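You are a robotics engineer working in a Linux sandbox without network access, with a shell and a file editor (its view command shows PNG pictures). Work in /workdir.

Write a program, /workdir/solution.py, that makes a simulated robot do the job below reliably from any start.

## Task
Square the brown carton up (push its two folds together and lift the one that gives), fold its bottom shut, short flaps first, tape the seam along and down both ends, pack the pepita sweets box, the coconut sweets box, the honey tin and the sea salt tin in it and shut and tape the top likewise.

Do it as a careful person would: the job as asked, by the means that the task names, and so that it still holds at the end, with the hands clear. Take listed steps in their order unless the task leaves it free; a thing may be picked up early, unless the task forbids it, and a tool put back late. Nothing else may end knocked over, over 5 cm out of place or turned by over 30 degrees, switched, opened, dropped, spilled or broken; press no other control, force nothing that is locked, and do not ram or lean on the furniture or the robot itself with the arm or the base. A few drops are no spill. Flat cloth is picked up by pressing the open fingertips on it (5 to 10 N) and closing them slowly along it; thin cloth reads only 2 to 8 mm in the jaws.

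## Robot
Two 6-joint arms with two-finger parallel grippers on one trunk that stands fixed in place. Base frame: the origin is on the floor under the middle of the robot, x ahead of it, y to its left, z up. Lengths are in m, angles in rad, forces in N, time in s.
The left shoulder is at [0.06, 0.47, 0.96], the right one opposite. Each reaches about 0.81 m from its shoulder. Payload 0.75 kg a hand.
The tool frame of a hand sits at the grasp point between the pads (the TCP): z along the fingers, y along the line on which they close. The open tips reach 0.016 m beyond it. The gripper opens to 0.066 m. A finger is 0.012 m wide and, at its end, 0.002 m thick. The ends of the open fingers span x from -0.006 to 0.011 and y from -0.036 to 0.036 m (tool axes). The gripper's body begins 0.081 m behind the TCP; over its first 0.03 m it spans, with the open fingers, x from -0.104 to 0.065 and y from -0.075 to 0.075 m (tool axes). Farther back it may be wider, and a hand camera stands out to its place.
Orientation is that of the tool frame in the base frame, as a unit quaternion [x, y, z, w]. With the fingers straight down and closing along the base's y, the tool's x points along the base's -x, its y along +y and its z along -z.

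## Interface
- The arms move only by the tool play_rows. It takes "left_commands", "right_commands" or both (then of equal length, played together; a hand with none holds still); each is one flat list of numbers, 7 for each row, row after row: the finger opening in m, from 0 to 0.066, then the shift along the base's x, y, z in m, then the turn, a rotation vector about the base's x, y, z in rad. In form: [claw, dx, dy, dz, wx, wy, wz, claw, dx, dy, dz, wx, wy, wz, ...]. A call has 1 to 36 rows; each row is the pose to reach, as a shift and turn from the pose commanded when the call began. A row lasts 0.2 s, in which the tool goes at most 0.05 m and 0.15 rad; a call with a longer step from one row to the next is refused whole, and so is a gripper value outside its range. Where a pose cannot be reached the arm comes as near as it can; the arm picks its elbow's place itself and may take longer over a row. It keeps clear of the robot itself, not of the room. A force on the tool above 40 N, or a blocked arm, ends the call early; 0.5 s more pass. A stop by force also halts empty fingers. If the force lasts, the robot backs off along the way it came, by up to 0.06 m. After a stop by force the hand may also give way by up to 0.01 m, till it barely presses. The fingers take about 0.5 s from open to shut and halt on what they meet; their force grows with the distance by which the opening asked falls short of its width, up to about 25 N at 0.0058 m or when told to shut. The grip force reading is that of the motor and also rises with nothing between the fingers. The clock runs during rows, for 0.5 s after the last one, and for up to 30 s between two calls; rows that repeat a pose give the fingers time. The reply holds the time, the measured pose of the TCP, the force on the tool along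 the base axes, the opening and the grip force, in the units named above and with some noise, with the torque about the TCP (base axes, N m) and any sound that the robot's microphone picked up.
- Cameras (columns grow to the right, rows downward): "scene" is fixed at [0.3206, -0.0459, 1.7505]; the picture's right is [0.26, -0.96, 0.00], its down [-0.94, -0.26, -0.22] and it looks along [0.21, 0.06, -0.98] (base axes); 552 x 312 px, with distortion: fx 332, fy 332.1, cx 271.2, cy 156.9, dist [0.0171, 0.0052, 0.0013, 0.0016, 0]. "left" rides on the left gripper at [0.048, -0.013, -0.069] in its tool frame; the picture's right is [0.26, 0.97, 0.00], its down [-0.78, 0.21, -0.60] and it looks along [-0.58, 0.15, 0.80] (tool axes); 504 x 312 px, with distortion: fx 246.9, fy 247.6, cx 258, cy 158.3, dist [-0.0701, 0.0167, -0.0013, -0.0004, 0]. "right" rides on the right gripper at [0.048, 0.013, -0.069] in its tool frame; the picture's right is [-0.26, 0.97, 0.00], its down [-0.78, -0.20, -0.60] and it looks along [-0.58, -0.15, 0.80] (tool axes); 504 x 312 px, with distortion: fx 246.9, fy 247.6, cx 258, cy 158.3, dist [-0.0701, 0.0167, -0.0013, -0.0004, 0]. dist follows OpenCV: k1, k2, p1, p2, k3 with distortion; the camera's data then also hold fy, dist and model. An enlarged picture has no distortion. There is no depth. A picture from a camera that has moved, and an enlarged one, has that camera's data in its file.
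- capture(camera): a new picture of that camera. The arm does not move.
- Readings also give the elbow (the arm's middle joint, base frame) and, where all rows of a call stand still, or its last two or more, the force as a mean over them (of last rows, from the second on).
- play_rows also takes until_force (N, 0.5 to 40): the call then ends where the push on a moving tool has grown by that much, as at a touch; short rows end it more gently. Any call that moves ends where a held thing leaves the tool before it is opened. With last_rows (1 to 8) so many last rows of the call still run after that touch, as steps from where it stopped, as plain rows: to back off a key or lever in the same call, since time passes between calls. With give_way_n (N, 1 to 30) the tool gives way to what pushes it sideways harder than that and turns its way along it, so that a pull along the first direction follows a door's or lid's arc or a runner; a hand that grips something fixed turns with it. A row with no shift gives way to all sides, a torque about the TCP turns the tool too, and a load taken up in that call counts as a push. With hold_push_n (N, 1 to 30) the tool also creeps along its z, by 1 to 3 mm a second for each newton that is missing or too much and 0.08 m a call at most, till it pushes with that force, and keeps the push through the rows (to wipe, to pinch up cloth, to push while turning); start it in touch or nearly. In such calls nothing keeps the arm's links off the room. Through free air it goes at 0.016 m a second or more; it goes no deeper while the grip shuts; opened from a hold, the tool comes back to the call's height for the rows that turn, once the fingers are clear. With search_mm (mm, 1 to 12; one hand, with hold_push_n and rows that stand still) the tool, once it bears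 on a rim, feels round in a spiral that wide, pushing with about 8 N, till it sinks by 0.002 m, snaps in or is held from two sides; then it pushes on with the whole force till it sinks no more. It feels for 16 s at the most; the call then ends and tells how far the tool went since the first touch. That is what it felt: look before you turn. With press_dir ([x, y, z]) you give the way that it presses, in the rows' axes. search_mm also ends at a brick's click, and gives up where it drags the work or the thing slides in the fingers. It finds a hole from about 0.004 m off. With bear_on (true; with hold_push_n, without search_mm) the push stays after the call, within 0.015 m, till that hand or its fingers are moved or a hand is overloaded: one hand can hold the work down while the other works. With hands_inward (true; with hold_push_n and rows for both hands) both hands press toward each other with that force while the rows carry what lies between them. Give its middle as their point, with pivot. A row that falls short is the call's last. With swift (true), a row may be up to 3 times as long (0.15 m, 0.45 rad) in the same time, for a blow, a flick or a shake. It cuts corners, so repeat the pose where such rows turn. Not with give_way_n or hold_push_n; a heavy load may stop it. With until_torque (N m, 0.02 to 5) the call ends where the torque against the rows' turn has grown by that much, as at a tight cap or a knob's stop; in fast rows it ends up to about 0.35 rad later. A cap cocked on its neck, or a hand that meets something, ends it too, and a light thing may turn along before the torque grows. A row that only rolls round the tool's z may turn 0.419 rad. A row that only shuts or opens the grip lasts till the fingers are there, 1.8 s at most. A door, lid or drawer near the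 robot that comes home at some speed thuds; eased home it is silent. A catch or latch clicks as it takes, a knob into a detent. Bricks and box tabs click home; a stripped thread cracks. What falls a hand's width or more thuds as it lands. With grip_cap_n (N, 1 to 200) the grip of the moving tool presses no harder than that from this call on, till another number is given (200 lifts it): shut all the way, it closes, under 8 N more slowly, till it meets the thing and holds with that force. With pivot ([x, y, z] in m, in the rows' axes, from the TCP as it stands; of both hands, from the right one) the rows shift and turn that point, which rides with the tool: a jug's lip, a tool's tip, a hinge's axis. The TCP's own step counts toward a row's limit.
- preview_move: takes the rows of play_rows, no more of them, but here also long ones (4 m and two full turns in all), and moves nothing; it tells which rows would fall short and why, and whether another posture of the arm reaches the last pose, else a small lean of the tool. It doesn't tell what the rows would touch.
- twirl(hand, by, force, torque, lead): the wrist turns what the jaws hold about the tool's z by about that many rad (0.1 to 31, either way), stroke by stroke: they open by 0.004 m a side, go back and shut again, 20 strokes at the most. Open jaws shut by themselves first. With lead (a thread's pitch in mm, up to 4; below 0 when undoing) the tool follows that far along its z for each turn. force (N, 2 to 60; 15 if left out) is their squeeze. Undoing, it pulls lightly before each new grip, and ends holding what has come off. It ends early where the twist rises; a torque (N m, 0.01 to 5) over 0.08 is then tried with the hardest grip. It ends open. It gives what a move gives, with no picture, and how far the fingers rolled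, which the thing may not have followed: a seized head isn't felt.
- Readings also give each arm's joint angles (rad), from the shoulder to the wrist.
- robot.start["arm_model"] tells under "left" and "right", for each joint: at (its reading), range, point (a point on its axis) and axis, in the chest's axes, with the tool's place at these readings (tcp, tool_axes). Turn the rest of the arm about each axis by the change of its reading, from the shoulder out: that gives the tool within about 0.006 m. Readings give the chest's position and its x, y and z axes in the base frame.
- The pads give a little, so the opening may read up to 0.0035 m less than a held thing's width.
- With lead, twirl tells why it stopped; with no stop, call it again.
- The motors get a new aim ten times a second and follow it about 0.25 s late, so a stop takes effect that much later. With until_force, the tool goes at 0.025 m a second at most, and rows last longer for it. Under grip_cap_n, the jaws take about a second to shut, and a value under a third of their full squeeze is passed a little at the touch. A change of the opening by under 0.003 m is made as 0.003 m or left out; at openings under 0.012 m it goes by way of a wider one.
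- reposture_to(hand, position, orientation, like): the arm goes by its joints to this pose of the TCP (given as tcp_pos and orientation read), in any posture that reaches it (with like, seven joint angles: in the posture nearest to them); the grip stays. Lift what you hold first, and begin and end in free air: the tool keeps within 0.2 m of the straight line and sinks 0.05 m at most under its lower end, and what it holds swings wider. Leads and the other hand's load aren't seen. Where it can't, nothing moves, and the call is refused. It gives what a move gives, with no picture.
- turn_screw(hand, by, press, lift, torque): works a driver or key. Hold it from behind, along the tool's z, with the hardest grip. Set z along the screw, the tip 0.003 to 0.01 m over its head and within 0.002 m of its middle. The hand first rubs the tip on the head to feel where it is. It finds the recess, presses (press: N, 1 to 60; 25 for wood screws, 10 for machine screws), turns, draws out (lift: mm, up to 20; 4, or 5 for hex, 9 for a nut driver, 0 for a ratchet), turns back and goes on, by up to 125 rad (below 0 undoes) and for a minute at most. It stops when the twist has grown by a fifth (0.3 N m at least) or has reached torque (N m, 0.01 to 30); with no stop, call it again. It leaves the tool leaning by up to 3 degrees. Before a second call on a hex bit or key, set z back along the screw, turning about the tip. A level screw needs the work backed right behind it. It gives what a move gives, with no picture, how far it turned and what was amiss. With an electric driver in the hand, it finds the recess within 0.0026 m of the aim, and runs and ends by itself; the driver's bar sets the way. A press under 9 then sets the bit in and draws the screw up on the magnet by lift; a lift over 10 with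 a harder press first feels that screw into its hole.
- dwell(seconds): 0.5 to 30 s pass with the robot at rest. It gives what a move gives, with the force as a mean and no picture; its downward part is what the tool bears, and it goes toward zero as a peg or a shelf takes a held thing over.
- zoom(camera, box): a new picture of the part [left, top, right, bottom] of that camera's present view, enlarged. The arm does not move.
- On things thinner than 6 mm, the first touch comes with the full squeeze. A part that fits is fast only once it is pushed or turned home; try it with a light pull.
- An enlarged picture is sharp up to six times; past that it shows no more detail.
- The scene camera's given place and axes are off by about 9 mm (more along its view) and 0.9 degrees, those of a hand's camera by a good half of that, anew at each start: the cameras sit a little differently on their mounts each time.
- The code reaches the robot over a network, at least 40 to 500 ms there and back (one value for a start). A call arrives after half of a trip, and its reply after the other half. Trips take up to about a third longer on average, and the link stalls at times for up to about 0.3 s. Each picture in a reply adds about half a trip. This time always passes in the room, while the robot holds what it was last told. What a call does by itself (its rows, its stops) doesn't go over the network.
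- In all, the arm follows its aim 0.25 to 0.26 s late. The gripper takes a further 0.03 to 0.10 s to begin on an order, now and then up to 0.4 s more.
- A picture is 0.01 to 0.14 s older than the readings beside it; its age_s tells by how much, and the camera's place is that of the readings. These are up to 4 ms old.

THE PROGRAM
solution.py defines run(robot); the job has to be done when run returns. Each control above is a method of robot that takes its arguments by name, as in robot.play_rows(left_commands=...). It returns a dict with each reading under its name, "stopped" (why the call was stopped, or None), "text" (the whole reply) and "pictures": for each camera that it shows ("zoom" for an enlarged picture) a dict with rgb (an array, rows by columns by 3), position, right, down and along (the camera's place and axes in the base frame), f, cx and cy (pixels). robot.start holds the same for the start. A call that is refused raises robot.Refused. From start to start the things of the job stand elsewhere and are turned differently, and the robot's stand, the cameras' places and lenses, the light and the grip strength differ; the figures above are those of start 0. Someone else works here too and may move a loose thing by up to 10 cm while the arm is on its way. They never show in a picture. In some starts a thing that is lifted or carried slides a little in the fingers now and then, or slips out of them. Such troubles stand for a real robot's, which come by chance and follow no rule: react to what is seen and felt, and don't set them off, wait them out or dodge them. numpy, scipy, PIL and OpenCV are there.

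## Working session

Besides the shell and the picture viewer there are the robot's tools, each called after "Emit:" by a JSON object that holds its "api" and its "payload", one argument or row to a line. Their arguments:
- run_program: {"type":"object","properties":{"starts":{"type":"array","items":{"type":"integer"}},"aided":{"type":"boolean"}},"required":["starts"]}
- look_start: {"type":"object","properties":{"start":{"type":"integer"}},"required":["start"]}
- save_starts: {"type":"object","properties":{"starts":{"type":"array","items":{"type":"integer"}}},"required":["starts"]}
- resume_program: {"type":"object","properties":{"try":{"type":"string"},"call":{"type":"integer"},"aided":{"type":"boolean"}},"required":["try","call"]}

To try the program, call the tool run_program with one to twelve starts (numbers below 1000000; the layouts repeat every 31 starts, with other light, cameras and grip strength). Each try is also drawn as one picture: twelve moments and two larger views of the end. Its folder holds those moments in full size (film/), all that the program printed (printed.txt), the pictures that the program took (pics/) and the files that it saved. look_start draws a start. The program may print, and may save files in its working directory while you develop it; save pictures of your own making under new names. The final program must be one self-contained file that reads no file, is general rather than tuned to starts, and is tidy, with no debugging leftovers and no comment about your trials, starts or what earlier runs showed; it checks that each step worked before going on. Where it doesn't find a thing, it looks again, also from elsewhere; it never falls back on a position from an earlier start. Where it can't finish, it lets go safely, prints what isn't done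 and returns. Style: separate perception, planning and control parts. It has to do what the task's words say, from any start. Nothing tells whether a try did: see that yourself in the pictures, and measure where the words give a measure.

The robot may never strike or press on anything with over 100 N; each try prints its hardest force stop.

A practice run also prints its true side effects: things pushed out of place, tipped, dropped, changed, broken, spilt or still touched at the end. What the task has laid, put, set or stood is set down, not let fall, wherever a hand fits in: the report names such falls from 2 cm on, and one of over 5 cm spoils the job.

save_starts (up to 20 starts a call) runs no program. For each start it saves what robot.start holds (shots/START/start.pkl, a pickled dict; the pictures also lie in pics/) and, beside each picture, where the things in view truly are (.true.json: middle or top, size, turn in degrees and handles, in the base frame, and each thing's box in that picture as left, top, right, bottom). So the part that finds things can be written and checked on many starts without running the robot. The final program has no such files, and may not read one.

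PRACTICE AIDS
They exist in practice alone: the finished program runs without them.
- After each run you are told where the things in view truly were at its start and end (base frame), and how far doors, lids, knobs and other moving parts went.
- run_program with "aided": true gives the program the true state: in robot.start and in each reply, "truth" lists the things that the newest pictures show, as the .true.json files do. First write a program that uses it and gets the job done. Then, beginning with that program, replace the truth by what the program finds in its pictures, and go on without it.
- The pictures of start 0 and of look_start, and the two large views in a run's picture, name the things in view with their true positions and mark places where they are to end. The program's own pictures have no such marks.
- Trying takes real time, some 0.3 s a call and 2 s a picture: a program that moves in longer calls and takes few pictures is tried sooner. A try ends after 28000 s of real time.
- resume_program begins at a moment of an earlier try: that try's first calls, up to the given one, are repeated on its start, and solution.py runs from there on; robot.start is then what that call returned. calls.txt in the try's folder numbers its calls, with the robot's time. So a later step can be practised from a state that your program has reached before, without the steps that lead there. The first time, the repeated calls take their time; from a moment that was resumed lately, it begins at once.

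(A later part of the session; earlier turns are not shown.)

```bash
cd /workdir; cat part/2_shapes.py
```

```text
# ======================================================================================================
# Perception: the things' shapes, and finding them in pictures
# ======================================================================================================

class Solid:
    """A convex prism of one colour. A shape is a list of solids, each with its pose."""

    def __init__(self, outline, low, high, colour=None):
        self.colour = colour
        ring = np.c_[outline, np.zeros(len(outline))]
        ahead = np.roll(ring, -1, 0)
        sides = unit(np.cross(ahead - ring, Z))
        self.normals = np.vstack([sides, Z, -Z])
        self.reaches = np.r_[(sides * ring).sum(1), high, -low]
        self.corners = np.vstack([ring + low * Z, ring + high * Z])
        edges = [(a + z * Z, b + z * Z, side, cap) for z, cap in ((low, -Z), (high, Z))
                 for a, b, side in zip(ring, ahead, sides)]
        edges += zip(ring + low * Z, ring + high * Z, sides, np.roll(sides, 1, 0))
        spacing = length(np.ptp(self.corners, axis=0)) / 50 + 0.004
        self.edges = np.array([(a + (b - a) * part, unit(b - a), one, other) for a, b, one, other in edges
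                               for part in np.linspace(0, 1, int(length(b - a) / spacing) + 3)[1:-1]])
        middle = ring.mean(0)
        rim = np.vstack([ring, (ring + ahead) / 2])[::max(1, len(ring) // 4)] - middle
        self.top = np.vstack([middle + rim * part + high * Z for part in (0.45, 0.85)])

    def entry(self, pose, eye, points):
        """At what part of its length each ray from the eye to a point enters the solid; infinite if never."""
        start, rays = moved(inverse(pose), [eye])[0], (points - eye) @ inverse(pose)[:3, :3].T
        rates = rays @ self.normals.T + 1e-12
        parts = (self.reaches - self.normals @ start) / rates
        enter, leave = np.where(rates < 0, parts, 0).max(1), np.where(rates > 0, parts, np.inf).min(1)
        return np.where(enter < leave, enter, np.inf)


def block(half_x, half_y, low, high, colour=None):
    return Solid([(half_x, half_y), (-half_x, half_y), (-half_x, -half_y), (half_x, -half_y)], low, high, colour)


def cylinder(radius, low, high, colour):
    angles = np.radians(np.arange(0, 360, 15))
    return Solid(1.004 * radius * np.c_[np.cos(angles), np.sin(angles)], low, high, colour)


def placed(shape, pose):
    return [(solid, pose @ own) for solid, own in shape]


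def upright(x, y, z, yaw):
    return shift(x, y, z) @ about_z(yaw)


def spotted(shape, poses, views):
    """For each of many poses, how well the tops of the shape's solids have their colours there."""
    votes, counts = np.zeros(len(poses)), np.zeros(len(poses))
    for solid, own in shape:
        cells, cell = np.unique(np.round(moved(poses @ own, solid.top) / 0.004).astype(int) @ [1, 1024, 1024 ** 2],
                                return_inverse=True)
        points = (((cells[:, None] + 512 * 1025) // [1, 1024, 1024 ** 2]) % 1024 - [512, 512, 0]) * 0.004
        seen = np.array([view.sees(points) for view in views])
        pixels = [np.clip(np.round(view.pixels(points)), 0, view.size - 1).astype(int).T for view in views]
        match = np.array([view.colour(solid.colour)[v, u] for view, (u, v) in zip(views, pixels)])
        votes += (seen * match).sum(0)[cell].reshape(len(poses), -1).mean(1)
        counts += seen.sum(0)[cell].reshape(len(poses), -1).mean(1)
    return votes / (counts + 0.25 * len(shape))


STEPS = np.linspace(-1, 1, 61)


def edge_evidence(shape, view, reach):
    """Look across each visible edge of the shape, as far as `reach`, for a step in the picture.

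    Gives the edge points' numbers, the directions looked along and how edge-like the picture is at STEPS.
    """
    owner = np.concatenate([[i] * len(solid.edges) for i, (solid, _) in enumerate(shape)])
    points = np.vstack([moved(pose, solid.edges[:, 0]) for solid, pose in shape])
    tangent, one, other = np.vstack([solid.edges[:, 1:] @ pose[:3, :3].T for solid, pose in shape]).swapaxes(0, 1)
    rays = unit(points - view.eye)
    fronts = ((one * rays).sum(1) < 0).astype(int) + ((other * rays).sum(1) < 0)
    across = unit(np.cross(tangent, rays))
    across *= np.sign((across * (one + other)).sum(1))[:, None]
    entries = np.array([solid.entry(pose, view.eye, points + 0.0008 * across) for solid, pose in shape])
    entries[owner, np.arange(len(owner))] = np.inf
    used = np.flatnonzero(((fronts == 1) | (fronts == 2) & ((one * other).sum(1) < 0.5)) & (entries.min(0) > 0.997)
                          & view.sees(points) & (np.abs((tangent * rays).sum(1)) < 0.95))
    if not len(used):
        return used, np.zeros((0, 3)), np.zeros((0, len(STEPS)))
    colours = np.array([solid.colour for solid, _ in shape])
    backed = (np.isfinite(entries) & (colours[:, None] == colours[owner])).any(0) | (fronts == 2)
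    line = points[used, None] + across[used, None] * reach * STEPS[:, None]
    pixels = view.pixels(line)
    out = unit(pixels[:, -1:] - pixels[:, :1])
    rises = sum(sampled(view.smooth, pixels + out + k * out[..., ::-1] * [1, -1]) ** 0.5
                - sampled(view.smooth, pixels - out + k * out[..., ::-1] * [1, -1]) ** 0.5 for k in (-2, 0, 2))
    contrast = (length(rises) / 3) ** 2
    inside, outside = np.zeros((2,) + contrast.shape)
    for colour in set(colours[owner[used]]):
        rows = colours[owner[used]] == colour
        inside[rows], outside[rows] = (sampled(view.colour(colour), (pixels + k * out)[rows]) for k in (-2.5, 2.5))
    likely = np.where(backed[used, None], 0.5 * np.maximum(inside, outside), (0.05 + inside) * (1 - 0.8 * outside))
    likely *= view.sees(line[:, ::10].reshape(-1, 3)).reshape(len(used), -1)[:, (np.arange(len(STEPS)) + 5) // 10]
    peak = cv2.dilate(contrast, np.ones((1, 1 + 2 * round(0.045 / reach))))
    return used, across[used], likely * contrast / (peak + 0.035 ** 2)


def fitted(model, guess, spread, views, reaches=(0.024, 0.012, 0.006)):
    """Adjust the numbers of model(numbers), a shape, till its edges lie on those in the pictures.

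    Gives the numbers, their doubts, and for each solid the sum of its edges' evidence and their count.
    """
    def edge_points(values):
        return np.vstack([moved(pose, solid.edges[:, 0]) for solid, pose in model(values)])

    guess, spread = vec(*guess), vec(*spread)
    scaled = np.zeros(len(guess))
    for reach in reaches:
        numbers = guess + scaled * spread
        shape, points = model(numbers), edge_points(numbers)
        rates = np.stack([edge_points(numbers + step) - points for step in np.diag(spread) * 1e-3], -1) * 1e3
        used, across, evidence = map(np.concatenate, zip(*(edge_evidence(shape, view, reach) for view in views)))
        rates = np.einsum('ni,nik->nk', across, rates[used]) / reach
        change = np.zeros(len(guess))
        for width in np.geomspace(0.45, 0.17, 10):
            now = rates @ change
            near = evidence * np.exp(-0.5 * ((STEPS - now[:, None]) / width) ** 2)
            mass = near.sum(1)
            weights = mass / (mass + 0.02 / reach) / (4 * width) ** 2
            firmness = (rates.T * weights) @ rates + np.eye(len(guess))
            change = np.linalg.solve(firmness, rates.T @ (weights * (near @ STEPS) / (mass + 1e-9)) - scaled)
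        scaled = scaled + change
    owner = np.concatenate([[i] * len(solid.edges) for i, (solid, _) in enumerate(shape)])[used]
    support = np.c_[np.bincount(owner, near.max(1, initial=0), len(shape)), np.bincount(owner, None, len(shape))]
    return guess + scaled * spread, spread * np.sqrt(np.diag(np.linalg.inv(firmness))), support


def located(shape, views, around, radius, yaws, step=0.01, height_doubt=1e-4):
    """Search for an upright thing near a point. Gives its pose and how well it matches, from 0 to 1."""
    offsets = np.arange(-round(radius / step), round(radius / step) + 1) * step
    tries = np.array(list(itertools.product(offsets, offsets, [0], yaws))) + np.r_[around, 0]
    votes = spotted(shape, upright(*tries.T), views)
    found, enough = [], 0.75 * votes.max()
    while not found or len(found) < 4 and votes.max() > enough:
        start = tries[votes.argmax()]
        votes[length((tries - start) / [0.03, 0.03, 1, 35]) < 1] = 0
        numbers, _, support = fitted(lambda values: placed(shape, upright(*values)), start,
                                     (0.015, 0.015, height_doubt, 12 if len(yaws) > 1 else 0.01), views)
        edges = support[:, 0].sum() / (support[:, 1].sum() + 10)
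        found.append((upright(*numbers), math.sqrt(edges * spotted(shape, upright(*numbers)[None], views)[0])))
    return max(found, key=lambda pose_and_match: pose_and_match[1])


def displacement(shape, views):
    """By how much a placed shape is seen to be shifted, and how well it matches there. What is hidden matches."""
    def fit(start):
        offset, _, support = fitted(lambda values: placed(shape, shift(*values)), start, (0.015, 0.015), views)
        return offset, (support[:, 0].sum() + 3) / (support[:, 1].sum() + 10)

    tries = np.array(list(itertools.product(np.linspace(-0.1, 0.1, 15), repeat=2)))
    here, elsewhere = fit((0, 0)), fit(tries[spotted(shape, shift(*tries.T), views).argmax()])
    return elsewhere if elsewhere[1] > 1.3 * here[1] and here[1] < 0.28 else here


# The carton's frame lies at its middle: x along the seam, y across it, z toward the end that is worked on.
HALF_LONG, HALF_WIDE, HALF_HIGH, CARD, FLAP = 0.102, 0.072, 0.0505, 0.0035, 0.07
FAR, LEFT, NEAR, RIGHT = range(4)
SHUT = (90,) * 4
HINGES = [about_z(90 * i) @ (shift(HALF_WIDE, 0, HALF_HIGH) if i % 2 else shift(HALF_LONG, 0, HALF_HIGH - CARD))
          for i in range(4)]
WALLS = [block(CARD / 2, HALF_WIDE - 0.001, 2 * (CARD - HALF_HIGH), 0, 'card'),
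         block(CARD / 2, HALF_LONG - 0.001, -2 * HALF_HIGH, 0, 'card')]
FLAPS = [block(CARD / 2, half - 0.0045, 0, FLAP, 'card') for half in (HALF_WIDE, HALF_LONG)]


class Carton(NamedTuple):
    """The opened carton: its pose, how far the flaps of its two ends are folded in, and how far it is off square."""

    pose: np.ndarray
    upper: tuple = (0, 0, 0, 0)
    lower: tuple = (0, 0, 0, 0)
    skew: float = 0.0

    @property
    def stands(self):
        return self.pose[2, 2] > 0.9

    @property
    def shear(self):
        shear = np.eye(4)
        shear[:2, 1] = math.sin(math.radians(self.skew)), math.cos(math.radians(self.skew))
        return shear

    @property
    def shape(self):
        ends = (np.eye(4), self.upper), (about_x(180), self.lower)
        flaps = [(FLAPS[i % 2], end @ HINGES[i] @ about_y(-angles[i])) for end, angles in ends for i in range(4)]
        return placed(flaps + [(WALLS[i % 2], HINGES[i]) for i in range(4)], self.shear)


def spun(pose, dx, dy, yaw):
    """The pose shifted level and turned about the upright through its own origin."""
    return at(place_of(pose)) @ upright(dx, dy, 0, yaw) @ at(-place_of(pose)) @ pose


def measured_carton(expected, views, radius, table_front):
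    """Fit the carton's place, turn, skew and upper flaps. Gives it and how well it matches, from 0 to 1."""
    def carton(values):
        return Carton(spun(expected.pose, *values[:3]), tuple(values[4:]), expected.lower, values[3])

    def model(values):
        return placed(carton(values).shape, carton(values).pose)

    offsets = np.linspace(-radius, radius, 17)
    tries = np.array(list(itertools.product(offsets, offsets, np.linspace(-400, 400, 9) * radius)))
    tries = tries[expected.pose[0, 3] + tries[:, 0] > table_front]
    votes = spotted(expected.shape, spun(expected.pose, *tries.T), views)
    found = []
    for start in (np.zeros(3), tries[votes.argmax()]):
        values = np.r_[start, expected.skew, expected.upper]
        for reaches in ((0.035, 0.024), (0.024, 0.012, 0.006)):
            values, _, support = fitted(model, np.r_[values[:4], expected.upper], (0.02, 0.02, 10, 3) + (8,) * 4,
                                        views, reaches)
        found.append((carton(values), support[:, 0].sum() / (support[:, 1].sum() + 20)))
    return max(found, key=lambda carton_and_match: carton_and_match[1])


def bare_spots(carton, views):
    """At how many of the spots along the upper seam and down its ends the card is seen to bear no tape."""
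    spots = [(vec(x, 0, HALF_HIGH + 0.002), Z) for x in np.linspace(-0.091, 0.091, 31)]
    spots += [(vec(end * (HALF_LONG + 0.002), 0, HALF_HIGH - down), end * X) for end in (1, -1) for down in (0.02, 0.03)]
    bare = 0
    for spot, outward in spots:
        points = moved(carton.pose @ carton.shear, spot + np.outer((-0.04, -0.011, 0.011, 0.04), Y))
        contrasts = []
        for view in views:
            if view.sees(points).all() and unit(view.eye - points[1]) @ carton.pose[:3, :3] @ outward > 0.25:
                red, _, blue = np.log(sampled(view.smooth, view.pixels(points[None]))[0] + 0.02).T
                contrasts.append(np.abs((red - blue)[1:3] - (red - blue)[::3]).min())
        bare += bool(contrasts) and max(contrasts) < 0.15
    return bare


# The flat carton's frame lies on the table under its left fold, with x along the fold.
FLAT_WIDTH = 0.34
FLAT_CARTON = [(block(HALF_HIGH + FLAP, FLAT_WIDTH / 2, 0, 0.0075, 'card'),
                about_x(-0.9) @ shift(y=-FLAT_WIDTH / 2))]

# The tape gun's frame lies in its middle plane, with x along the handle and z along the roller.
GUN_HALF_THICK, ROLLER_RADIUS = 0.029, 0.012
ROLLER = shift(0.1415, -0.0505)
TAPE_GUN = [(cylinder(0.036, 0.02, 0.026, 'red'), shift(0.038, 0.0095)),
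            (block(0.063, 0.0105, -0.016, 0.016, 'red'), shift(-0.086, -0.018)),
            (cylinder(ROLLER_RADIUS, -0.026, 0.026, 'black'), ROLLER),
            (cylinder(0.053, -0.024, 0.024, 'tape'), shift(0.038, 0.0095))]

IN_FINGERS = shift(-0.045, -0.018)


def given_way(swivel, tilt, *slide):
    """How the tape gun's pose changes as it gives in the fingers."""
    return IN_FINGERS @ shift(*slide) @ about_y(swivel) @ about_z(tilt) @ inverse(IN_FINGERS)


def covered(row_sums, pixels):
    """The sum of an image over the pixels' convex hull, from the image's running sums along its rows."""
    hull = cv2.convexHull(pixels.astype(np.float32))
    sides = np.roll(hull, -1, 0) - hull
    return sampled(row_sums, hull + sides * np.linspace(0.0125, 0.9875, 40)[:, None]).mean(1) @ sides[:, 0, 1]


def gun_give(view, gun, slides=(0,)):
    """The numbers for given_way that put the held tape gun's handle and roll on their colours in the picture.

    They are sought from each of the given slides along the handle.
    """
    red, tape, hand = map(view.colour, ('red', 'tape', 'black'))
    scores = red - 0.5 + 0.35 * hand * (1 - red), 0.2 * (tape - 0.5 + 0.5 * np.maximum(hand, red) * (1 - tape))
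    pixel_area = (1000 * length(place_of(gun) - view.eye) / view.focal[0]) ** 2
    row_sums = np.cumsum(np.float32(pixel_area) * np.array(scores), 2)
    row_sums[:, [0, -1]] = 0
    handle, roll = (moved(pose, solid.corners) for solid, pose in TAPE_GUN[1::2])
    handle[:, 0] = np.minimum(handle[:, 0], IN_FINGERS[0, 3] - 0.01)
    spread = vec(12, 2.5, 0.004 + max(slides) / 3, 0.002, 0.002)

    def misfit(scaled):
        pose = gun @ given_way(*scaled * spread)
        return 8 * scaled @ scaled - sum(covered(sums, view.pixels(moved(pose, corners)))
                                         for sums, corners in zip(row_sums, (handle, roll)))

    starts = np.array(list(itertools.product(range(-14, 35, 2), (0, -4, -8), slides, [0], [0]))) / spread
    start = min(starts, key=misfit)
    best = minimize(misfit, start, method='Nelder-Mead', options={
        'initial_simplex': np.vstack([start, start + np.diag([0.15, 0.7, 0.7, 0.7, 0.7])]), 'xatol': 0.02, 'fatol': 0.3})
    return best.x * spread if best.fun < -100 else None


def gun_slide(view, gun):
    """How far the tape gun has slid at the least, as the holding hand's own camera shows by the handle's end."""
    pixels = np.mgrid[8:view.size[0]:16, 8:view.size[1]:16].reshape(2, -1).T
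    points = moved(view.pose, np.c_[view.slopes(pixels), np.ones(len(pixels))])
    red = sampled(view.colour('red'), pixels[None])[0]
    handle, own = TAPE_GUN[1]

    def misfit(give):
        return np.abs(np.isfinite(handle.entry(gun @ given_way(*give) @ own, view.eye, points)) - red).mean() + give[2]

    return min(itertools.product((-8, 0, 8), [0], np.arange(0, 0.11, 0.01), (-0.003, 0, 0.003),
                                 np.arange(-0.01, 0.028, 0.004)), key=misfit)[2]


BOARD_HEIGHT = 0.008
BOARD = [(block(0.105, 0.1, 0, BOARD_HEIGHT, 'card'), np.eye(4))]
GOODS = {'pepita sweets box': block(0.0425, 0.024, 0, 0.03, 'lime'),
         'coconut sweets box': block(0.0375, 0.025, 0, 0.04, 'pink'),
         'honey tin': cylinder(0.027, 0, 0.042, 'yellow'),
         'sea salt tin': cylinder(0.027, 0, 0.042, 'blue')}


def yaws_of(name):
    return [0] if name.endswith('tin') else range(0, 180, 15)


NOMINAL_TABLE_Z = 0.73
PLATFORM = block(0.29, 0.7, 0.81, 0.833), shift(-0.11)


def table_extent(views, height):
    """The x of the table's front edge and the y of its right and left edges."""
    xs, ys = np.arange(0.15, 0.9, 0.005), np.arange(-1.05, 0.75, 0.01)
    points = np.stack(np.broadcast_arrays(xs[:, None], ys, height), -1)
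    seen = [view.sees(points.reshape(-1, 3)).reshape(len(xs), -1)
            & (sampled(view.smooth, view.pixels(points)).min(2) < 0.9) for view in views]
    votes = sum(mask * sampled(view.colour('table'), view.pixels(points)) for view, mask in zip(views, seen))
    top = cv2.morphologyEx((votes > 0.5 * sum(seen)).astype(np.uint8), cv2.MORPH_OPEN, np.ones((5, 3)))
    _, labels, stats, _ = cv2.connectedComponentsWithStats(top)
    if len(stats) < 2:
        raise Setback('the table is not to be seen')
    top = labels == 1 + stats[1:, cv2.CC_STAT_AREA].argmax()
    across = ys[top.sum(0) > 0.25 * top.sum(0).max()]
    return xs[top.sum(1) > 0.25 * top.sum(1).max()][0], across[0], across[-1]


def leaflet_extent(marks, table_point):
    """A box round the leaflet that leans back behind the work: its corners and its pose."""
    offsets = marks - table_point
    marks = marks[(offsets > (0.1, -0.45, 0.06)).all(1) & (offsets < (0.5, 0.45, 0.35)).all(1)]
    if len(marks) < 20:
        return [(0.17, -0.3, 0), (0.5, 0.3, 0.3)], at(table_point)
    terms, weights = np.c_[np.ones(len(marks)), marks[:, 2] - table_point[2]], np.ones(len(marks))
    for _ in range(6):
        foot, lean = np.linalg.lstsq(terms * weights[:, None], marks[:, 0] * weights, rcond=None)[0]
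        weights = 1 / (1 + ((terms @ (foot, lean) - marks[:, 0]) / 0.015) ** 2)
    right, left = np.percentile(marks[weights > 0.3, 1], (2, 98))
    pose = shift(foot, 0, table_point[2]) @ about_y(math.degrees(math.atan(lean)))
    return [(-0.005, right - 0.04, 0), (0.2, left + 0.04, 0.33)], pose
```

```bash
cd /workdir; cat part/6_lookout.py; cat part/1_perception.py
```

```text
class Lookout:
    """Takes pictures with the fixed camera and with the free hands, and keeps track of where things are."""

    def __init__(self, rig, planner):
        self.rig, self.planner = rig, planner
        self.overview = View(rig.robot.start['pictures']['scene'], 'scene')
        self.table_z = self.table_front = None
        self.poses, self.shapes = {}, {}

    def go(self, side, q):
        self.rig.travel(side, self.planner.route(side, q))

    def note(self, name, shape, pose):
        self.poses[name], self.shapes[name] = pose, placed(shape, pose)
        self.planner.put_shape(name, self.shapes[name])

    def forget(self, name):
        self.shapes.pop(name, None)
        self.planner.forget(name)

    def hand_view(self, side, q):
        self.go(side, q)
        self.rig.follow({side: self.rig.arms[side].goal}, openings={side: OPEN})
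        return self.rig.view(side)

    def scene_view(self, target, radius):
        pixels = self.overview.pixels(target + radius * np.vstack([np.eye(3), -np.eye(3)]) @ self.overview.pose[:3, :3].T)
        half = self.overview.size / 2 * np.clip((np.ptp(pixels, axis=0) / self.overview.size).max(), 1 / 6, 1)
        middle = np.clip(pixels.mean(0), half, self.overview.size - half)
        return self.rig.view('scene', np.r_[middle - half, middle + half])

    def views_of(self, target, radius, hands, elsewhere=False, steepness=0.5):
        """Pictures of a place from these hands, which keep out of the fixed camera's way, and from that."""
        views = []
        for side in hands:
            arm = self.rig.arms[side]
            q, eyes = self.planner.viewpoints(side, target, 0.16 + radius, 0.34 + radius)
            if len(q):
                centres, radii = arm.kinematics.balls(q, OPEN)
                aside = (length(np.cross(centres - target, unit(self.overview.eye - target))) - radii).min(1)
                way = np.abs(q - arm.q).max(1)
                cost = (np.abs(way - 1.2 * elsewhere) + 30 * np.maximum(radius - aside, 0)
                        + 20 * np.maximum(steepness - unit(eyes - target)[:, 2], 0))
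                views.append(self.hand_view(side, q[cost.argmin()]))
        return views + [self.scene_view(target, radius)]

    def screened(self, views, *looked_for):
        for view in views:
            view.screens = [part for name, shape in self.shapes.items() if name not in looked_for for part in shape]
            view.screens.append(PLATFORM)
        return views

    def survey(self):
        """Calibrate the arms and cameras, then find the table and all that is on it."""
        self.planner.put('table', [(0.18, -1, 0), (1.4, 1, 0.85)])
        self.planner.put('leaflet', [(0.58, -1, 0), (1.4, 1, 1.04)])
        for side in SIDES:
            self.go(side, RESTING)
        size = self.overview.size
        views = [self.rig.view('scene', np.r_[size * corner, size * corner + size / 2])
                 for corner in itertools.product((0, 0.5), repeat=2)]
        views.append(self.scene_view(vec(0.75, -0.2, 0.85), 0.2))
        for stops in (6, 4, 4):
            for side, target in zip(SIDES, (vec(0.55, 0.05, 0.75), vec(0.55, -0.35, 0.75))):
                tour = self.planner.tour(side, [target, vec(0.68, -0.2, 0.8)], stops)
                views += [self.hand_view(side, q) for q in tour]
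                self.go(side, RESTING)
            calibration, marks, doubt = calibrated(views)
            if doubt < 0.002:
                break
        else:
            raise Setback('the pictures do not fit together')
        self.rig.adopt(calibration)
        for view, pose in zip(views, calibration.camera_poses(views)):
            view.balls = moved(pose @ inverse(view.pose), view.balls[0]), view.balls[1]
            view.pose = pose
        self.take_stock(self.screened(views), marks)

    def take_stock(self, views, marks):
        front, right, left = table_extent(views, NOMINAL_TABLE_Z)
        middle = vec(front + 0.2, (left + right) / 2, NOMINAL_TABLE_Z)
        pose, _ = located(FLAT_CARTON, views, middle + 0.17 * Y, 0.18, range(-45, 46, 6), 0.015, 0.01)
        self.note('carton', FLAT_CARTON, pose)
        self.table_z = middle[2] = pose[2, 3]
        self.table_front, right, left = table_extent(views, self.table_z)
        self.planner.put('table', [(self.table_front, right, 0), (1.4, left, self.table_z)])
        self.planner.put('leaflet', *leaflet_extent(marks, middle))
        pose, _ = located(TAPE_GUN, views, middle + [0, -0.3, GUN_HALF_THICK], 0.25, range(-50, 51, 10), 0.012)
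        self.note('tape gun', TAPE_GUN, pose)
        for name, solid in GOODS.items():
            pose, _ = located([(solid, np.eye(4))], views, middle + [0, 0.33, BOARD_HEIGHT], 0.27, yaws_of(name))
            self.note_good(name, pose)
        among = np.mean([place_of(self.poses[name]) for name in GOODS], 0) - BOARD_HEIGHT * Z
        self.note('board', BOARD, located(BOARD, self.screened(views), among, 0.05, range(0, 180, 6))[0])

    def find(self, name, shape, hands, yaws, radius, height_doubt=1e-4):
        """Look for an upright thing around its last known place, and again from elsewhere if need be."""
        last, views = self.poses[name], []
        middle = np.mean([moved(pose, solid.corners).mean(0) for solid, pose in placed(shape, last)], 0)
        for look in range(3):
            views = self.screened(views[:-1] + self.views_of(middle, radius + 0.04 * look, hands, look > 0), name)
            pose, match = located(shape, views, place_of(last), 0.12 + 0.08 * look, yaws, height_doubt=height_doubt)
            print('f%.0f' % (100 * match), end=' ')
            if match > 0.45 - 0.07 * look:
                self.note(name, shape, pose)
                return pose
        raise Unseen(f'the {name} is not to be seen')

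    def find_good(self, name, hands):
        """Look for one of the goods, which stands on the board or on the table."""
        for _ in range(2):
            pose = self.find(name, [(GOODS[name], np.eye(4))], hands, yaws_of(name), 0.06)
            on_board = np.abs(place_of(inverse(self.poses['board']) @ pose)).max() < 0.1
            rise = self.table_z + BOARD_HEIGHT * on_board - pose[2, 3]
            if abs(rise) < 0.002:
                return pose
            self.note_good(name, raised(pose, rise))
        return self.poses[name]

    def note_good(self, name, pose):
        self.note(name, [(GOODS[name], np.eye(4))], pose)

    def find_packed(self, name):
        """Look down into the carton for one of the goods."""
        middle = place_of(self.poses['carton'])
        views = self.screened(self.views_of(middle, 0.13, ['right'], steepness=0.97), name)
        pose, match = located([(GOODS[name], np.eye(4))], views, middle + (0.01 - ON_BOTTOM) * Z, 0.08, yaws_of(name),
                              height_doubt=0.004)
        print('packed %.2f' % match, end=' ')
        if match < 0.35:
            raise Unseen(f'the {name} is neither on the table nor in the carton')
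        self.poses[name] = pose
        self.forget(name)

    def gun_give(self, slides=(0,)):
        """How the tape gun has given in the right hand's fingers."""
        gun = self.rig.arms['right'].pose @ inverse(ON_HANDLE)
        give = gun_give(self.scene_view(place_of(gun @ shift(max(slides) / 2 - 0.03)), 0.125), gun, slides)
        if give is None:
            raise Setback('the tape gun is not to be seen in the hand')
        return give

    def gun_slide(self):
        """How far the tape gun has slid along its handle."""
        near = gun_slide(self.rig.view('right'), self.rig.arms['right'].pose @ inverse(ON_HANDLE))
        far = self.gun_give(np.arange(0, 0.11, 0.02))[2]
        print('slide %.0f %.0f' % (near * 1e3, far * 1e3), end=' ')
        return max(near, far)

    def sees_tape(self, carton):
        bare = bare_spots(carton, self.screened(self.views_of(place_of(carton.pose), 0.14, SIDES), 'carton'))
        print('bare', bare, end=' ')
        return bare < 2

    def confirm(self, name, hands):
        """Make sure, from where the hands are, that a thing has not been moved since it was found."""
        corners = np.vstack([moved(pose, solid.corners) for solid, pose in self.shapes[name]])
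        views = [self.rig.view(side) for side in hands]
        views.append(self.scene_view(corners.mean(0), 0.03 + np.ptp(corners, axis=0).max() / 2))
        offset, match = displacement(self.shapes[name], self.screened(views, name))
        if length(offset) > 0.007 or match < 0.15:
            print('confirm', name, offset * 1e3, match)
            raise Setback(f'the {name} has been moved')

    def find_carton(self, expected, hands=SIDES, radius=0.12, others=()):
        """Look for the opened carton, which is expected to be as given, or as one of the others, but may stand elsewhere."""
        views = []
        for look in range(3):
            views = views[:-1] + self.views_of(place_of(expected.pose), 0.17 + 0.03 * look, hands, look > 0)
            found = [measured_carton(guess, self.screened(views, 'carton'), radius, self.table_front)
                     for guess in (expected, *others)]
            print('m' + '/'.join('%.0f' % (100 * f[1]) for f in found), end=' ')
            carton, match = max(found, key=lambda one: one[1] * (1.3 if one is found[0] else 1))
            if match > 0.3 - 0.04 * look:
                self.note('carton', carton.shape, carton.pose)
                return carton
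        raise Setback('the carton is not as it should be')


# ======================================================================================================
# Perception: pictures
# ======================================================================================================

# Each colour's range of hue, of saturation and of brightness.
COLOURS = {
    'card': ((20, 44), (0.28, 0.75), (0.03, 1.1)),
    'tape': ((20, 40), (0.61, 1.1), (0.1, 1.1)),
    'yellow': ((36, 54), (0.6, 1.1), (0.2, 1.1)),
    'lime': ((58, 110), (0.28, 1.1), (0.1, 1.1)),
    'blue': ((190, 235), (0.25, 1.1), (0.1, 1.1)),
    'pink': ((-30, 16), (0.16, 1.1), (0.1, 1.1)),
    'red': ((-12, 15), (0.45, 1.1), (0.1, 1.1)),
    'black': ((-200, 200), (-1, 2), (-1, 0.24)),
    'table': ((62, 170), (0.05, 0.34), (0.14, 1.1)),
}


def within(value, low, high, softness):
    return np.clip(np.minimum(value - low, high - value) / softness + 0.5, 0, 1)


class View:
    """A picture with its camera's pose, and what stood in front of the things when it was taken."""

    def __init__(self, picture, camera, joints=None):
        self.camera, self.joints = camera, joints
        self.rgb = np.ascontiguousarray(picture['rgb'], np.uint8)
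        self.size = vec(self.rgb.shape[1], self.rgb.shape[0])
        self.focal = vec(picture['f'], picture.get('fy') or picture['f'])
        self.middle = vec(picture['cx'], picture['cy'])
        self.distortion = np.zeros(5) if picture.get('dist') is None else vec(*picture['dist'])
        self.told_pose = at(picture['position'])
        axes = np.column_stack([picture['right'], picture['down'], picture['along']])
        self.told_pose[:3, :3] = Rotation.from_matrix(axes).as_matrix()
        self.pose = self.told_pose
        self.balls = np.zeros((0, 3)), np.zeros(0)
        self.screens = []
        self.smooth = cv2.GaussianBlur(self.rgb.astype(np.float32) / 255, (0, 0), 0.7)
        self._colours = {}

    @property
    def eye(self):
        return place_of(self.pose)

    def pixels(self, points):
        local = (points - self.eye) @ self.pose[:3, :3]
        x, y = np.moveaxis(local[..., :2] / np.maximum(local[..., 2:], 1e-4), -1, 0).clip(-9, 9)
        k1, k2, p1, p2, _ = self.distortion
        r2 = np.minimum(x * x + y * y, 2.5)
        gain = 1 + k1 * r2 + k2 * r2 * r2 + 2 * p1 * y + 2 * p2 * x
        return np.stack([x * gain + p2 * r2, y * gain + p1 * r2], -1) * self.focal + self.middle

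    def slopes(self, pixels):
        """The directions of the pixels' rays, as x / z and y / z in the camera's axes."""
        lens = np.eye(3)
        lens[:2, :2], lens[:2, 2] = np.diag(self.focal), self.middle
        return cv2.undistortPoints(np.asarray(pixels, float)[:, None], lens, self.distortion)[:, 0]

    def sees(self, points):
        """Whether each point is in the picture and not behind the robot or a screen."""
        pixels = self.pixels(points)
        rays = points - self.eye
        seen = ((pixels > 2) & (pixels < self.size - 3)).all(-1) & (rays @ self.pose[:3, 2] > 0.02)
        centres, radii = self.balls[0] - self.eye, self.balls[1] * 1.15
        apart = length(centres) > radii + 0.012
        centres, radii = centres[apart], radii[apart]
        along = unit(rays) @ centres.T
        crossed = (length(centres) ** 2 - along ** 2 < radii ** 2) & (along > 0) & (along < length(rays)[:, None])
        for solid, pose in self.screens:
            seen &= ~(solid.entry(pose, self.eye, points) < 1)
        return seen & ~crossed.any(1)

    def colour(self, name):
        """How well each pixel has the colour, from 0 to 1. Glare and sheen make colours paler."""
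        if name not in self._colours:
            hue, saturation, brightness = cv2.split(cv2.cvtColor(self.smooth, cv2.COLOR_RGB2HSV))
            hues, saturations, brightnesses = COLOURS[name]
            glare = within(brightness, 0.985, 2, 0.02)
            sheen = within(brightness, 0.68, 2, 0.15) * (name == 'red')
            leeway = np.ptp(hues) / 2 + (0 if name == 'table' else 20) * glare
            self._colours[name] = (within(wrapped(hue - np.mean(hues)), -leeway, leeway, 5)
                                   * within(saturation * (1 + 0.6 * np.maximum(glare, sheen)), saturations[0], 9, 0.07)
                                   * within(saturation, -9, saturations[1], 0.07)
                                   * within(brightness, *brightnesses, 0.06)).astype(np.float32)
        return self._colours[name]


def sampled(image, pixels):
    return cv2.remap(image, pixels.astype(np.float32), None, cv2.INTER_LINEAR, borderMode=cv2.BORDER_REPLICATE)


# ======================================================================================================
# Perception: where the arms and the cameras truly are
# ======================================================================================================

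class Calibration:
    """The errors of both arms and of all three cameras, found from pictures of the same marks."""

    ARM = [0.015] * 3 + [0.05] * 3 + [0.002] * 3 + [0.007] * 3
    HAND_CAMERA = [0.004, 0.004, 0.007] + [0.006] * 3
    SPREAD = np.array((ARM + HAND_CAMERA) * 2 + [0.012] * 3 + [0.015] * 3)
    FIRST = {'left': 0, 'right': 18, 'scene': 24}

    def __init__(self, errors=np.zeros(42)):
        self.errors = errors

    def arm(self, side):
        return Kinematics(side, self.errors[self.FIRST[side]:][:12])

    def camera_poses(self, views):
        poses = np.array([view.told_pose for view in views])
        for camera in {view.camera for view in views}:
            own = [i for i, view in enumerate(views) if view.camera == camera]
            error = self.errors[self.FIRST[camera] + 12:][:6]
            carrier = np.eye(4)
            if camera != 'scene':
                q = np.array([views[i].joints for i in own])
                carrier = self.arm(camera).hand(q) @ inverse(Kinematics(camera).hand(q))
            poses[own] = carrier @ poses[own] @ at(error[:3]) @ turned(error[3:])
        return poses


def marks_in(view):
    """Distinct spots of a picture, away from the dark robot: their rays' slopes and their looks."""
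    grey = (255 * (cv2.cvtColor(view.rgb, cv2.COLOR_RGB2GRAY) / 255) ** 0.7).astype(np.uint8)
    dark = ((view.smooth.max(2) < 0.36) & (np.ptp(view.smooth, axis=2) < 0.06)).astype(np.uint8)
    dark = cv2.dilate(cv2.erode(dark, np.ones((9, 9))), np.ones((19, 19)))
    spots, looks = cv2.SIFT_create(1200, contrastThreshold=0.02).detectAndCompute(grey, 1 - dark)
    if len(spots) < 2:
        return np.zeros((2, 2)), np.zeros((2, 128))
    return view.slopes(np.array([spot.pt for spot in spots]) - 0.25), np.sqrt(looks / looks.sum(1, keepdims=True))


def paired(view_a, marks_a, view_b, marks_b):
    """The marks that two pictures share, as pairs of their numbers."""
    likeness = marks_a[1] @ marks_b[1].T
    best = likeness.argmax(1)
    second, first = np.partition(likeness, -2, axis=1)[:, -2:].T
    a = np.flatnonzero((likeness.argmax(0)[best] == np.arange(len(best))) & (1 - first < 0.64 * (1 - second)))
    rays = [unit(np.c_[slopes, np.ones(len(a))] @ view.pose[:3, :3].T)
            for view, slopes in ((view_a, marks_a[0][a]), (view_b, marks_b[0][best[a]]))]
    a = a[np.abs(np.cross(*rays) @ unit(view_b.eye - view_a.eye)) < 0.15]
    if len(a) >= 12 and length(view_b.eye - view_a.eye) > 0.01:
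        _, fits = cv2.findEssentialMat(marks_a[0][a], marks_b[0][best[a]], np.eye(3), cv2.USAC_MAGSAC, 0.999, 0.005)
        if fits is not None and fits.sum() >= 12:
            return np.c_[a, best[a]][fits[:, 0] > 0]
    return np.zeros((0, 2), int)


def sightings(views):
    """For each sighting of a mark that three or more pictures show: the picture, the mark and the slopes."""
    marks = [marks_in(view) for view in views]
    first = np.cumsum([0] + [len(slopes) for slopes, _ in marks])
    picture = np.repeat(np.arange(len(views)), np.diff(first))
    pairs = [paired(views[i], marks[i], views[j], marks[j]) + first[[i, j]]
             for i, j in itertools.combinations(range(len(views)), 2)]
    mark, members = np.arange(first[-1]), {}
    for i, j in np.vstack(sorted(pairs, key=len, reverse=True)):
        one, other = members.get(mark[i], {picture[i]: i}), members.get(mark[j], {picture[j]: j})
        if not one.keys() & other.keys():
            mark[list(other.values())] = mark[i]
            members[mark[i]] = {**one, **other}
    kept = np.bincount(mark)[mark] >= 3
    return picture[kept], np.unique(mark[kept], return_inverse=True)[1], np.vstack([s for s, _ in marks])[kept]


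def summed_by(index, values):
    sums = np.zeros((index.max() + 1,) + values.shape[1:])
    np.add.at(sums, index, values)
    return sums


def block_rows(blocks, columns, count):
    """A sparse matrix with one block in each block row."""
    shape = len(blocks) * blocks.shape[1], count * blocks.shape[2]
    return sparse.bsr_matrix((blocks, columns, np.arange(len(blocks) + 1)), shape=shape).tocsr()


def camera_rates(errors, views):
    """The cameras' poses, and how they shift and turn with each of the errors."""
    poses = Calibration(errors).camera_poses(views)
    nudged = np.array([Calibration(errors + step).camera_poses(views) for step in np.eye(len(errors)) * 1e-5])
    spin = (nudged @ inverse(poses))[..., (2, 0, 1), (1, 2, 0)]
    return poses, np.concatenate([place_of(nudged - poses), spin], -1).reshape(len(errors), -1).T / 1e-5


def calibrated(views):
    """Bundle adjustment. Gives the calibration, the well seen marks, and the largest doubt about a joint."""
    picture, mark, slopes = sightings(views)
    if len(mark) < 300:
        return Calibration(), np.zeros((0, 3)), math.inf
    focal = np.array([view.focal[0] for view in views])[picture]
    errors, count, prior = np.zeros(42), mark.max() + 1, Calibration.SPREAD ** -2.0
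    poses = Calibration().camera_poses(views)[picture]
    rays = unit(np.einsum('nij,nj->ni', poses[:, :3, :3], np.c_[slopes, np.ones(len(mark))]))
    across = 1.002 * np.eye(3) - rays[:, :, None] * rays[:, None]
    points = np.linalg.solve(summed_by(mark, across), summed_by(mark, across @ (place_of(poses) + rays)[..., None]))
    points = points[..., 0]
    for scale in (20, 20, 10, 10, 5, 3, 2, 1, 1, 0.7, 0.7, 0.7, 0.7):
        poses, rates = camera_rates(errors, views)
        to_camera = np.swapaxes(poses[picture, :3, :3], 1, 2)
        rays = points[mark] - place_of(poses)[picture]
        local = np.einsum('nij,nj->ni', to_camera, rays)
        depth = np.maximum(local[:, 2:], 0.05)
        miss = local[:, :2] / depth - slopes
        off = length(miss) * focal / scale
        weight = (local[:, 2] > 0.05) * focal / scale / np.sqrt(1 + off ** 2) / (1 + (off / 3) ** 2)
        by_point = to_camera[:, :2] - (local[:, :2] / depth)[..., None] * to_camera[:, 2:]
        by_point *= (weight[:, None] / depth)[..., None]
        by_pose = block_rows(np.concatenate([-by_point, np.cross(by_point, rays[:, None])], 2), picture, len(views))
        doubts = np.linalg.inv(np.eye(3) + summed_by(mark, np.swapaxes(by_point, 1, 2) @ by_point))
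        by_point, give = block_rows(by_point, mark, count), block_rows(doubts, np.arange(count), count)
        miss = (miss * weight[:, None]).ravel()
        mixed, pull = by_pose.T @ by_point, by_point.T @ miss
        firmness = rates.T @ ((by_pose.T @ by_pose - mixed @ give @ mixed.T) @ rates) + np.diag(prior)
        step = -np.linalg.solve(firmness, rates.T @ (by_pose.T @ miss - mixed @ (give @ pull)) + errors * prior)
        errors = errors + step
        points = points - (give @ (pull + mixed.T @ (rates @ step))).reshape(-1, 3)
    points = points[(np.trace(doubts, axis1=1, axis2=2) < 0.012 ** 2) & (summed_by(mark, off < 1.5) >= 3)]
    return Calibration(errors), points, np.sqrt(np.diag(np.linalg.inv(firmness)))[[3, 4, 21, 22]].max()
```

```bash
cd /workdir; cat tools/lib.py; cat tools/dev.py | head -120; ls runs/083_start15 | head -20; grep -n "366\|365\|364" runs/083_start15/calls.txt | head
```

```text
import glob, json, pickle, os, sys, time
for _f in sorted(glob.glob('/workdir/part/*.py')):
    exec(compile(open(_f).read(), _f, 'exec'))
np.set_printoptions(precision=4, suppress=True, linewidth=200)
def rundir(n, st=None): return glob.glob('/workdir/runs/%03d_%s' % (n, '*' if st is None else 'start%d' % st))[0]
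def save(path, ims, cols=3):
    h, w = max(i.shape[0] for i in ims), max(i.shape[1] for i in ims)
    ims = [np.pad(i, [(0, h - i.shape[0]), (0, w - i.shape[1]), (0, 0)]) for i in ims]
    ims += [ims[0] * 0] * (-len(ims) % cols)
    cv2.imwrite(path, np.vstack([np.hstack(ims[i:i + cols]) for i in range(0, len(ims), cols)])[:, :, ::-1])
def overlay(view, shape, im=None, k=1):
    im = cv2.resize(view.rgb, None, fx=k, fy=k, interpolation=cv2.INTER_CUBIC) if im is None else im
    used, _, ev = edge_evidence(shape, view, 0.006)
    P = np.vstack([moved(p, s.edges[:, 0]) for s, p in shape])[used]
    for (u, v), e in zip((view.pixels(P) + 0.5) * k - 0.5, ev[:, 25:36].max(1, initial=0)):
        cv2.circle(im, (int(u * 16), int(v * 16)), 12, (0, 255, 255) if e > 0.25 else (255, 0, 255), -1, cv2.LINE_AA, 4)
    return im
import io, zlib
class _U(pickle.Unpickler):
    def persistent_load(self, k): return globals().get(k)
def thaw(b): return _U(io.BytesIO(zlib.decompress(b))).load()
def load(n, st=None): return thaw(open(rundir(n, st) + '/log.bin', 'rb').read())
def views(n, st=None, lo=0, hi=9999):
    """{call: View}"""
    out = {}; es = [e for e in load(n, st)[0] if 'view' in e]
    fs = sorted(glob.glob(rundir(n, st) + '/pics/*.png'), key=lambda f: int(os.path.basename(f).split('_')[0]))[-len(es):]
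    for e, f in zip(es, fs):
        if lo <= e['n'] <= hi:
            v = out[e['n']] = e['view']; v.rgb = cv2.imread(f)[:, :, ::-1].copy(); v.smooth = cv2.GaussianBlur(v.rgb.astype(np.float32) / 255, (0, 0), 0.7); v.entry = e
    return out
def job_at(n, st, call=None):
    marks = load(n, st)[1]; return thaw(marks[call or max(marks)])[0]


# ---------------------------------------------------------------- development only
import base64, io, pickle, sys, time, traceback, zlib
np.set_printoptions(precision=3, suppress=True, linewidth=200)
DEV = dict(n=0, log=[], truth={}, marks={}, t=0)


class _P(pickle.Pickler):
    def persistent_id(self, o):
        if isinstance(o, Spy): return 'robot'
        if isinstance(o, type) and globals().get(o.__name__) is o and o.__module__ == Rig.__module__: return o.__name__
        if isinstance(o, np.ndarray) and o.size > 100000: return 'none'


class _U(pickle.Unpickler):
    def persistent_load(self, k): return DEV['robot'] if k == 'robot' else None if k == 'none' else globals()[k]


def freeze(o):
    b = io.BytesIO(); _P(b).dump(o); return zlib.compress(b.getvalue())


def thaw(b): return _U(io.BytesIO(zlib.decompress(b))).load()


def where():
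    return '>'.join('%s:%d' % (f.name, f.lineno) if f.lineno > JOB_LINE else f.name for f in traceback.extract_stack() if f.filename == Rig.play.__code__.co_filename and f.lineno < DEV_LINE and f.name not in ('run', 'call', 'play', 'follow', '<listcomp>'))


class Spy:
    def __init__(s, robot):
        s.r, s.start, s.Refused = robot, robot.start, robot.Refused
        s.note('start', {}, robot.start)

    def note(s, name, kw, r):
        for t in r.get('truth', []): DEV['truth'][t['name'].replace('brown carton ', '')] = t
        e = {k: v for k, v in r.items() if k not in ('pictures', 'text', 'arm_model')}
        DEV['t'] = r.get('t', DEV['t'])
        e.update(n=DEV['n'], name=name, where=where())
        if 'job' in DEV: e['arms'] = {k: (a.goal, a.pose, a.push, a.opening) for k, a in DEV['job'].rig.arms.items() if 'left_tcp_pos' not in r or a.read(r) is None}
        DEV['log'].append(e)

    def __getattr__(s, name):
        def f(**kw):
            DEV['n'] += 1
            try: r = getattr(s.r, name)(**kw)
            except s.Refused as e:
                print(DEV['n'], 'REFUSED', name, str(e)[:200], where()); raise
            s.note(name, kw, r)
            return r
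        return f


def mark(tag):
    DEV['marks'][DEV['n']] = freeze((DEV['job'], DEV['truth'])); DEV['log'][-1].setdefault('tags', []).append(tag)


def angles(T):
    return ' '.join(''.join(w[0] for w in n.replace('brown carton ', '').replace('back', 'K').split()).upper() + '=%d' % round(t['now']) for n, t in sorted(T.items()) if 'now' in t and abs(t['now']) > 2.5 and abs(t['now'] - 90) > .9 and 'back wall' not in n and 'right wall' not in n)


def state(tag=''):
    T = {t['name']: t for t in DEV['log'][-1].get('truth', [])}; j = DEV['job']
    print(DEV['n'], tag, angles(T), *[(a.force.round(0).astype(int), (place_of(a.pose - a.goal) * 1e3).round().astype(int))[k] for a in (j.left, j.right) for k in (0, 1)])


def compare(tag=''):
    j = DEV['job']; T = DEV['truth']; c = j.carton; t = T.get('brown carton')
    out = '%d t%d %s' % (DEV['n'], DEV['t'], tag)
    if c is not None and t: out += ' carton %s yaw %.1f sk %.0f fl %s | true %s %.1f %s' % (place_of(c.pose), yaw_of(c.pose), c.skew, np.round(c.upper).astype(int), vec(*t['centre']), t['yaw'], angles(T))
    else: out += ' ' + ' '.join('%s %s' % (n[:3], np.r_[1e3 * (place_of(p @ shift(y=-.1 * (n == 'carton'))) - T[m]['centre'])[:2], wrapped(yaw_of(p) - T[m]['yaw'], 90) * ('tin' not in n)].round().astype(int)) for n, p in j.lookout.poses.items() for m in [{'carton': 'brown carton', 'tape gun': 'red tape gun'}.get(n, n)] if m in T) + ' table %.3f %.3f' % (j.lookout.table_z, j.lookout.table_front)
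    print(out)


def goods(*names):
    T = DEV['truth']; j = DEV['job']; t = T['brown carton']; C = upright(*t['centre'], t['yaw']) @ shift(y=-.072); C = upright(*place_of(C)[:2], .73, wrapped(t['yaw'], 180))
    for n in names or GOODS:
        print(DEV['n'], n[:4], (moved(inverse(C), [T[n]['centre']])[0] * 1e3).round().astype(int), round(wrapped(T[n]['yaw'] - t['yaw'], 180)), 'seen', (place_of(inverse(j.carton.pose) @ j.lookout.poses[n]) * 1e3 + [0, 0, 54]).round().astype(int))


_view = Rig.view
def _logged_view(self, *a):
    v = _view(self, *a); DEV['log'][-1]['view'] = v; return v
Rig.view = _logged_view
_init = Setback.__init__
def _told(self, *a):
    _init(self, *a); print(DEV['n'], 'SETBACK', str(self)[:160], where())
Setback.__init__ = _told


def run(robot):
    RESUME = min(globals()['RESUME'], key=lambda r: abs(r[2] - robot.start['t']), default=None)
    DEV['n'] = RESUME[0] if RESUME else 0
    robot = DEV['robot'] = Spy(robot)
    if RESUME and RESUME[1]:
        job, DEV['truth'] = thaw(base64.b64decode(RESUME[1]))
    else:
        if 'scene' not in robot.start['pictures']:
            robot.start = {**robot.start, 'pictures': robot.capture(camera='scene')['pictures']}
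        job = Job(robot)
    DEV['job'] = job
    try:
        main(job) if 'main' in globals() else job.run()
    except Exception:
        print(''.join(traceback.format_exc().splitlines(True)[-7:]) * (sys.exc_info()[0] is not Setback))
    finally:
        mark('end')
        for e in DEV['log']:
            if 'view' in e: e['view']._colours = {}
        open('log.bin', 'wb').write(freeze((DEV['log'], DEV['marks'])))
        print('calls', DEV['n'], 't', DEV['t'])
Arm.contact = (0, 0, 0); Job.setbacks = 0
if __name__ != 'sol':
    def print(*a, **k):
        with open('out.txt', 'a') as f: __import__('builtins').print(*a, **k, file=f)
        if a and str(a[0]).startswith(('Not done', 'The carton')): __import__('builtins').print(str(a[0])[:50])
calls.txt
film
film.png
log.bin
out.txt
pics
printed.txt
solution.py
213:213 365.5 s play_rows
214:214 366.8 s play_rows
364:364 586.6 s play_rows
365:365 588.1 s play_rows
366:366 594.9 s play_rows
```

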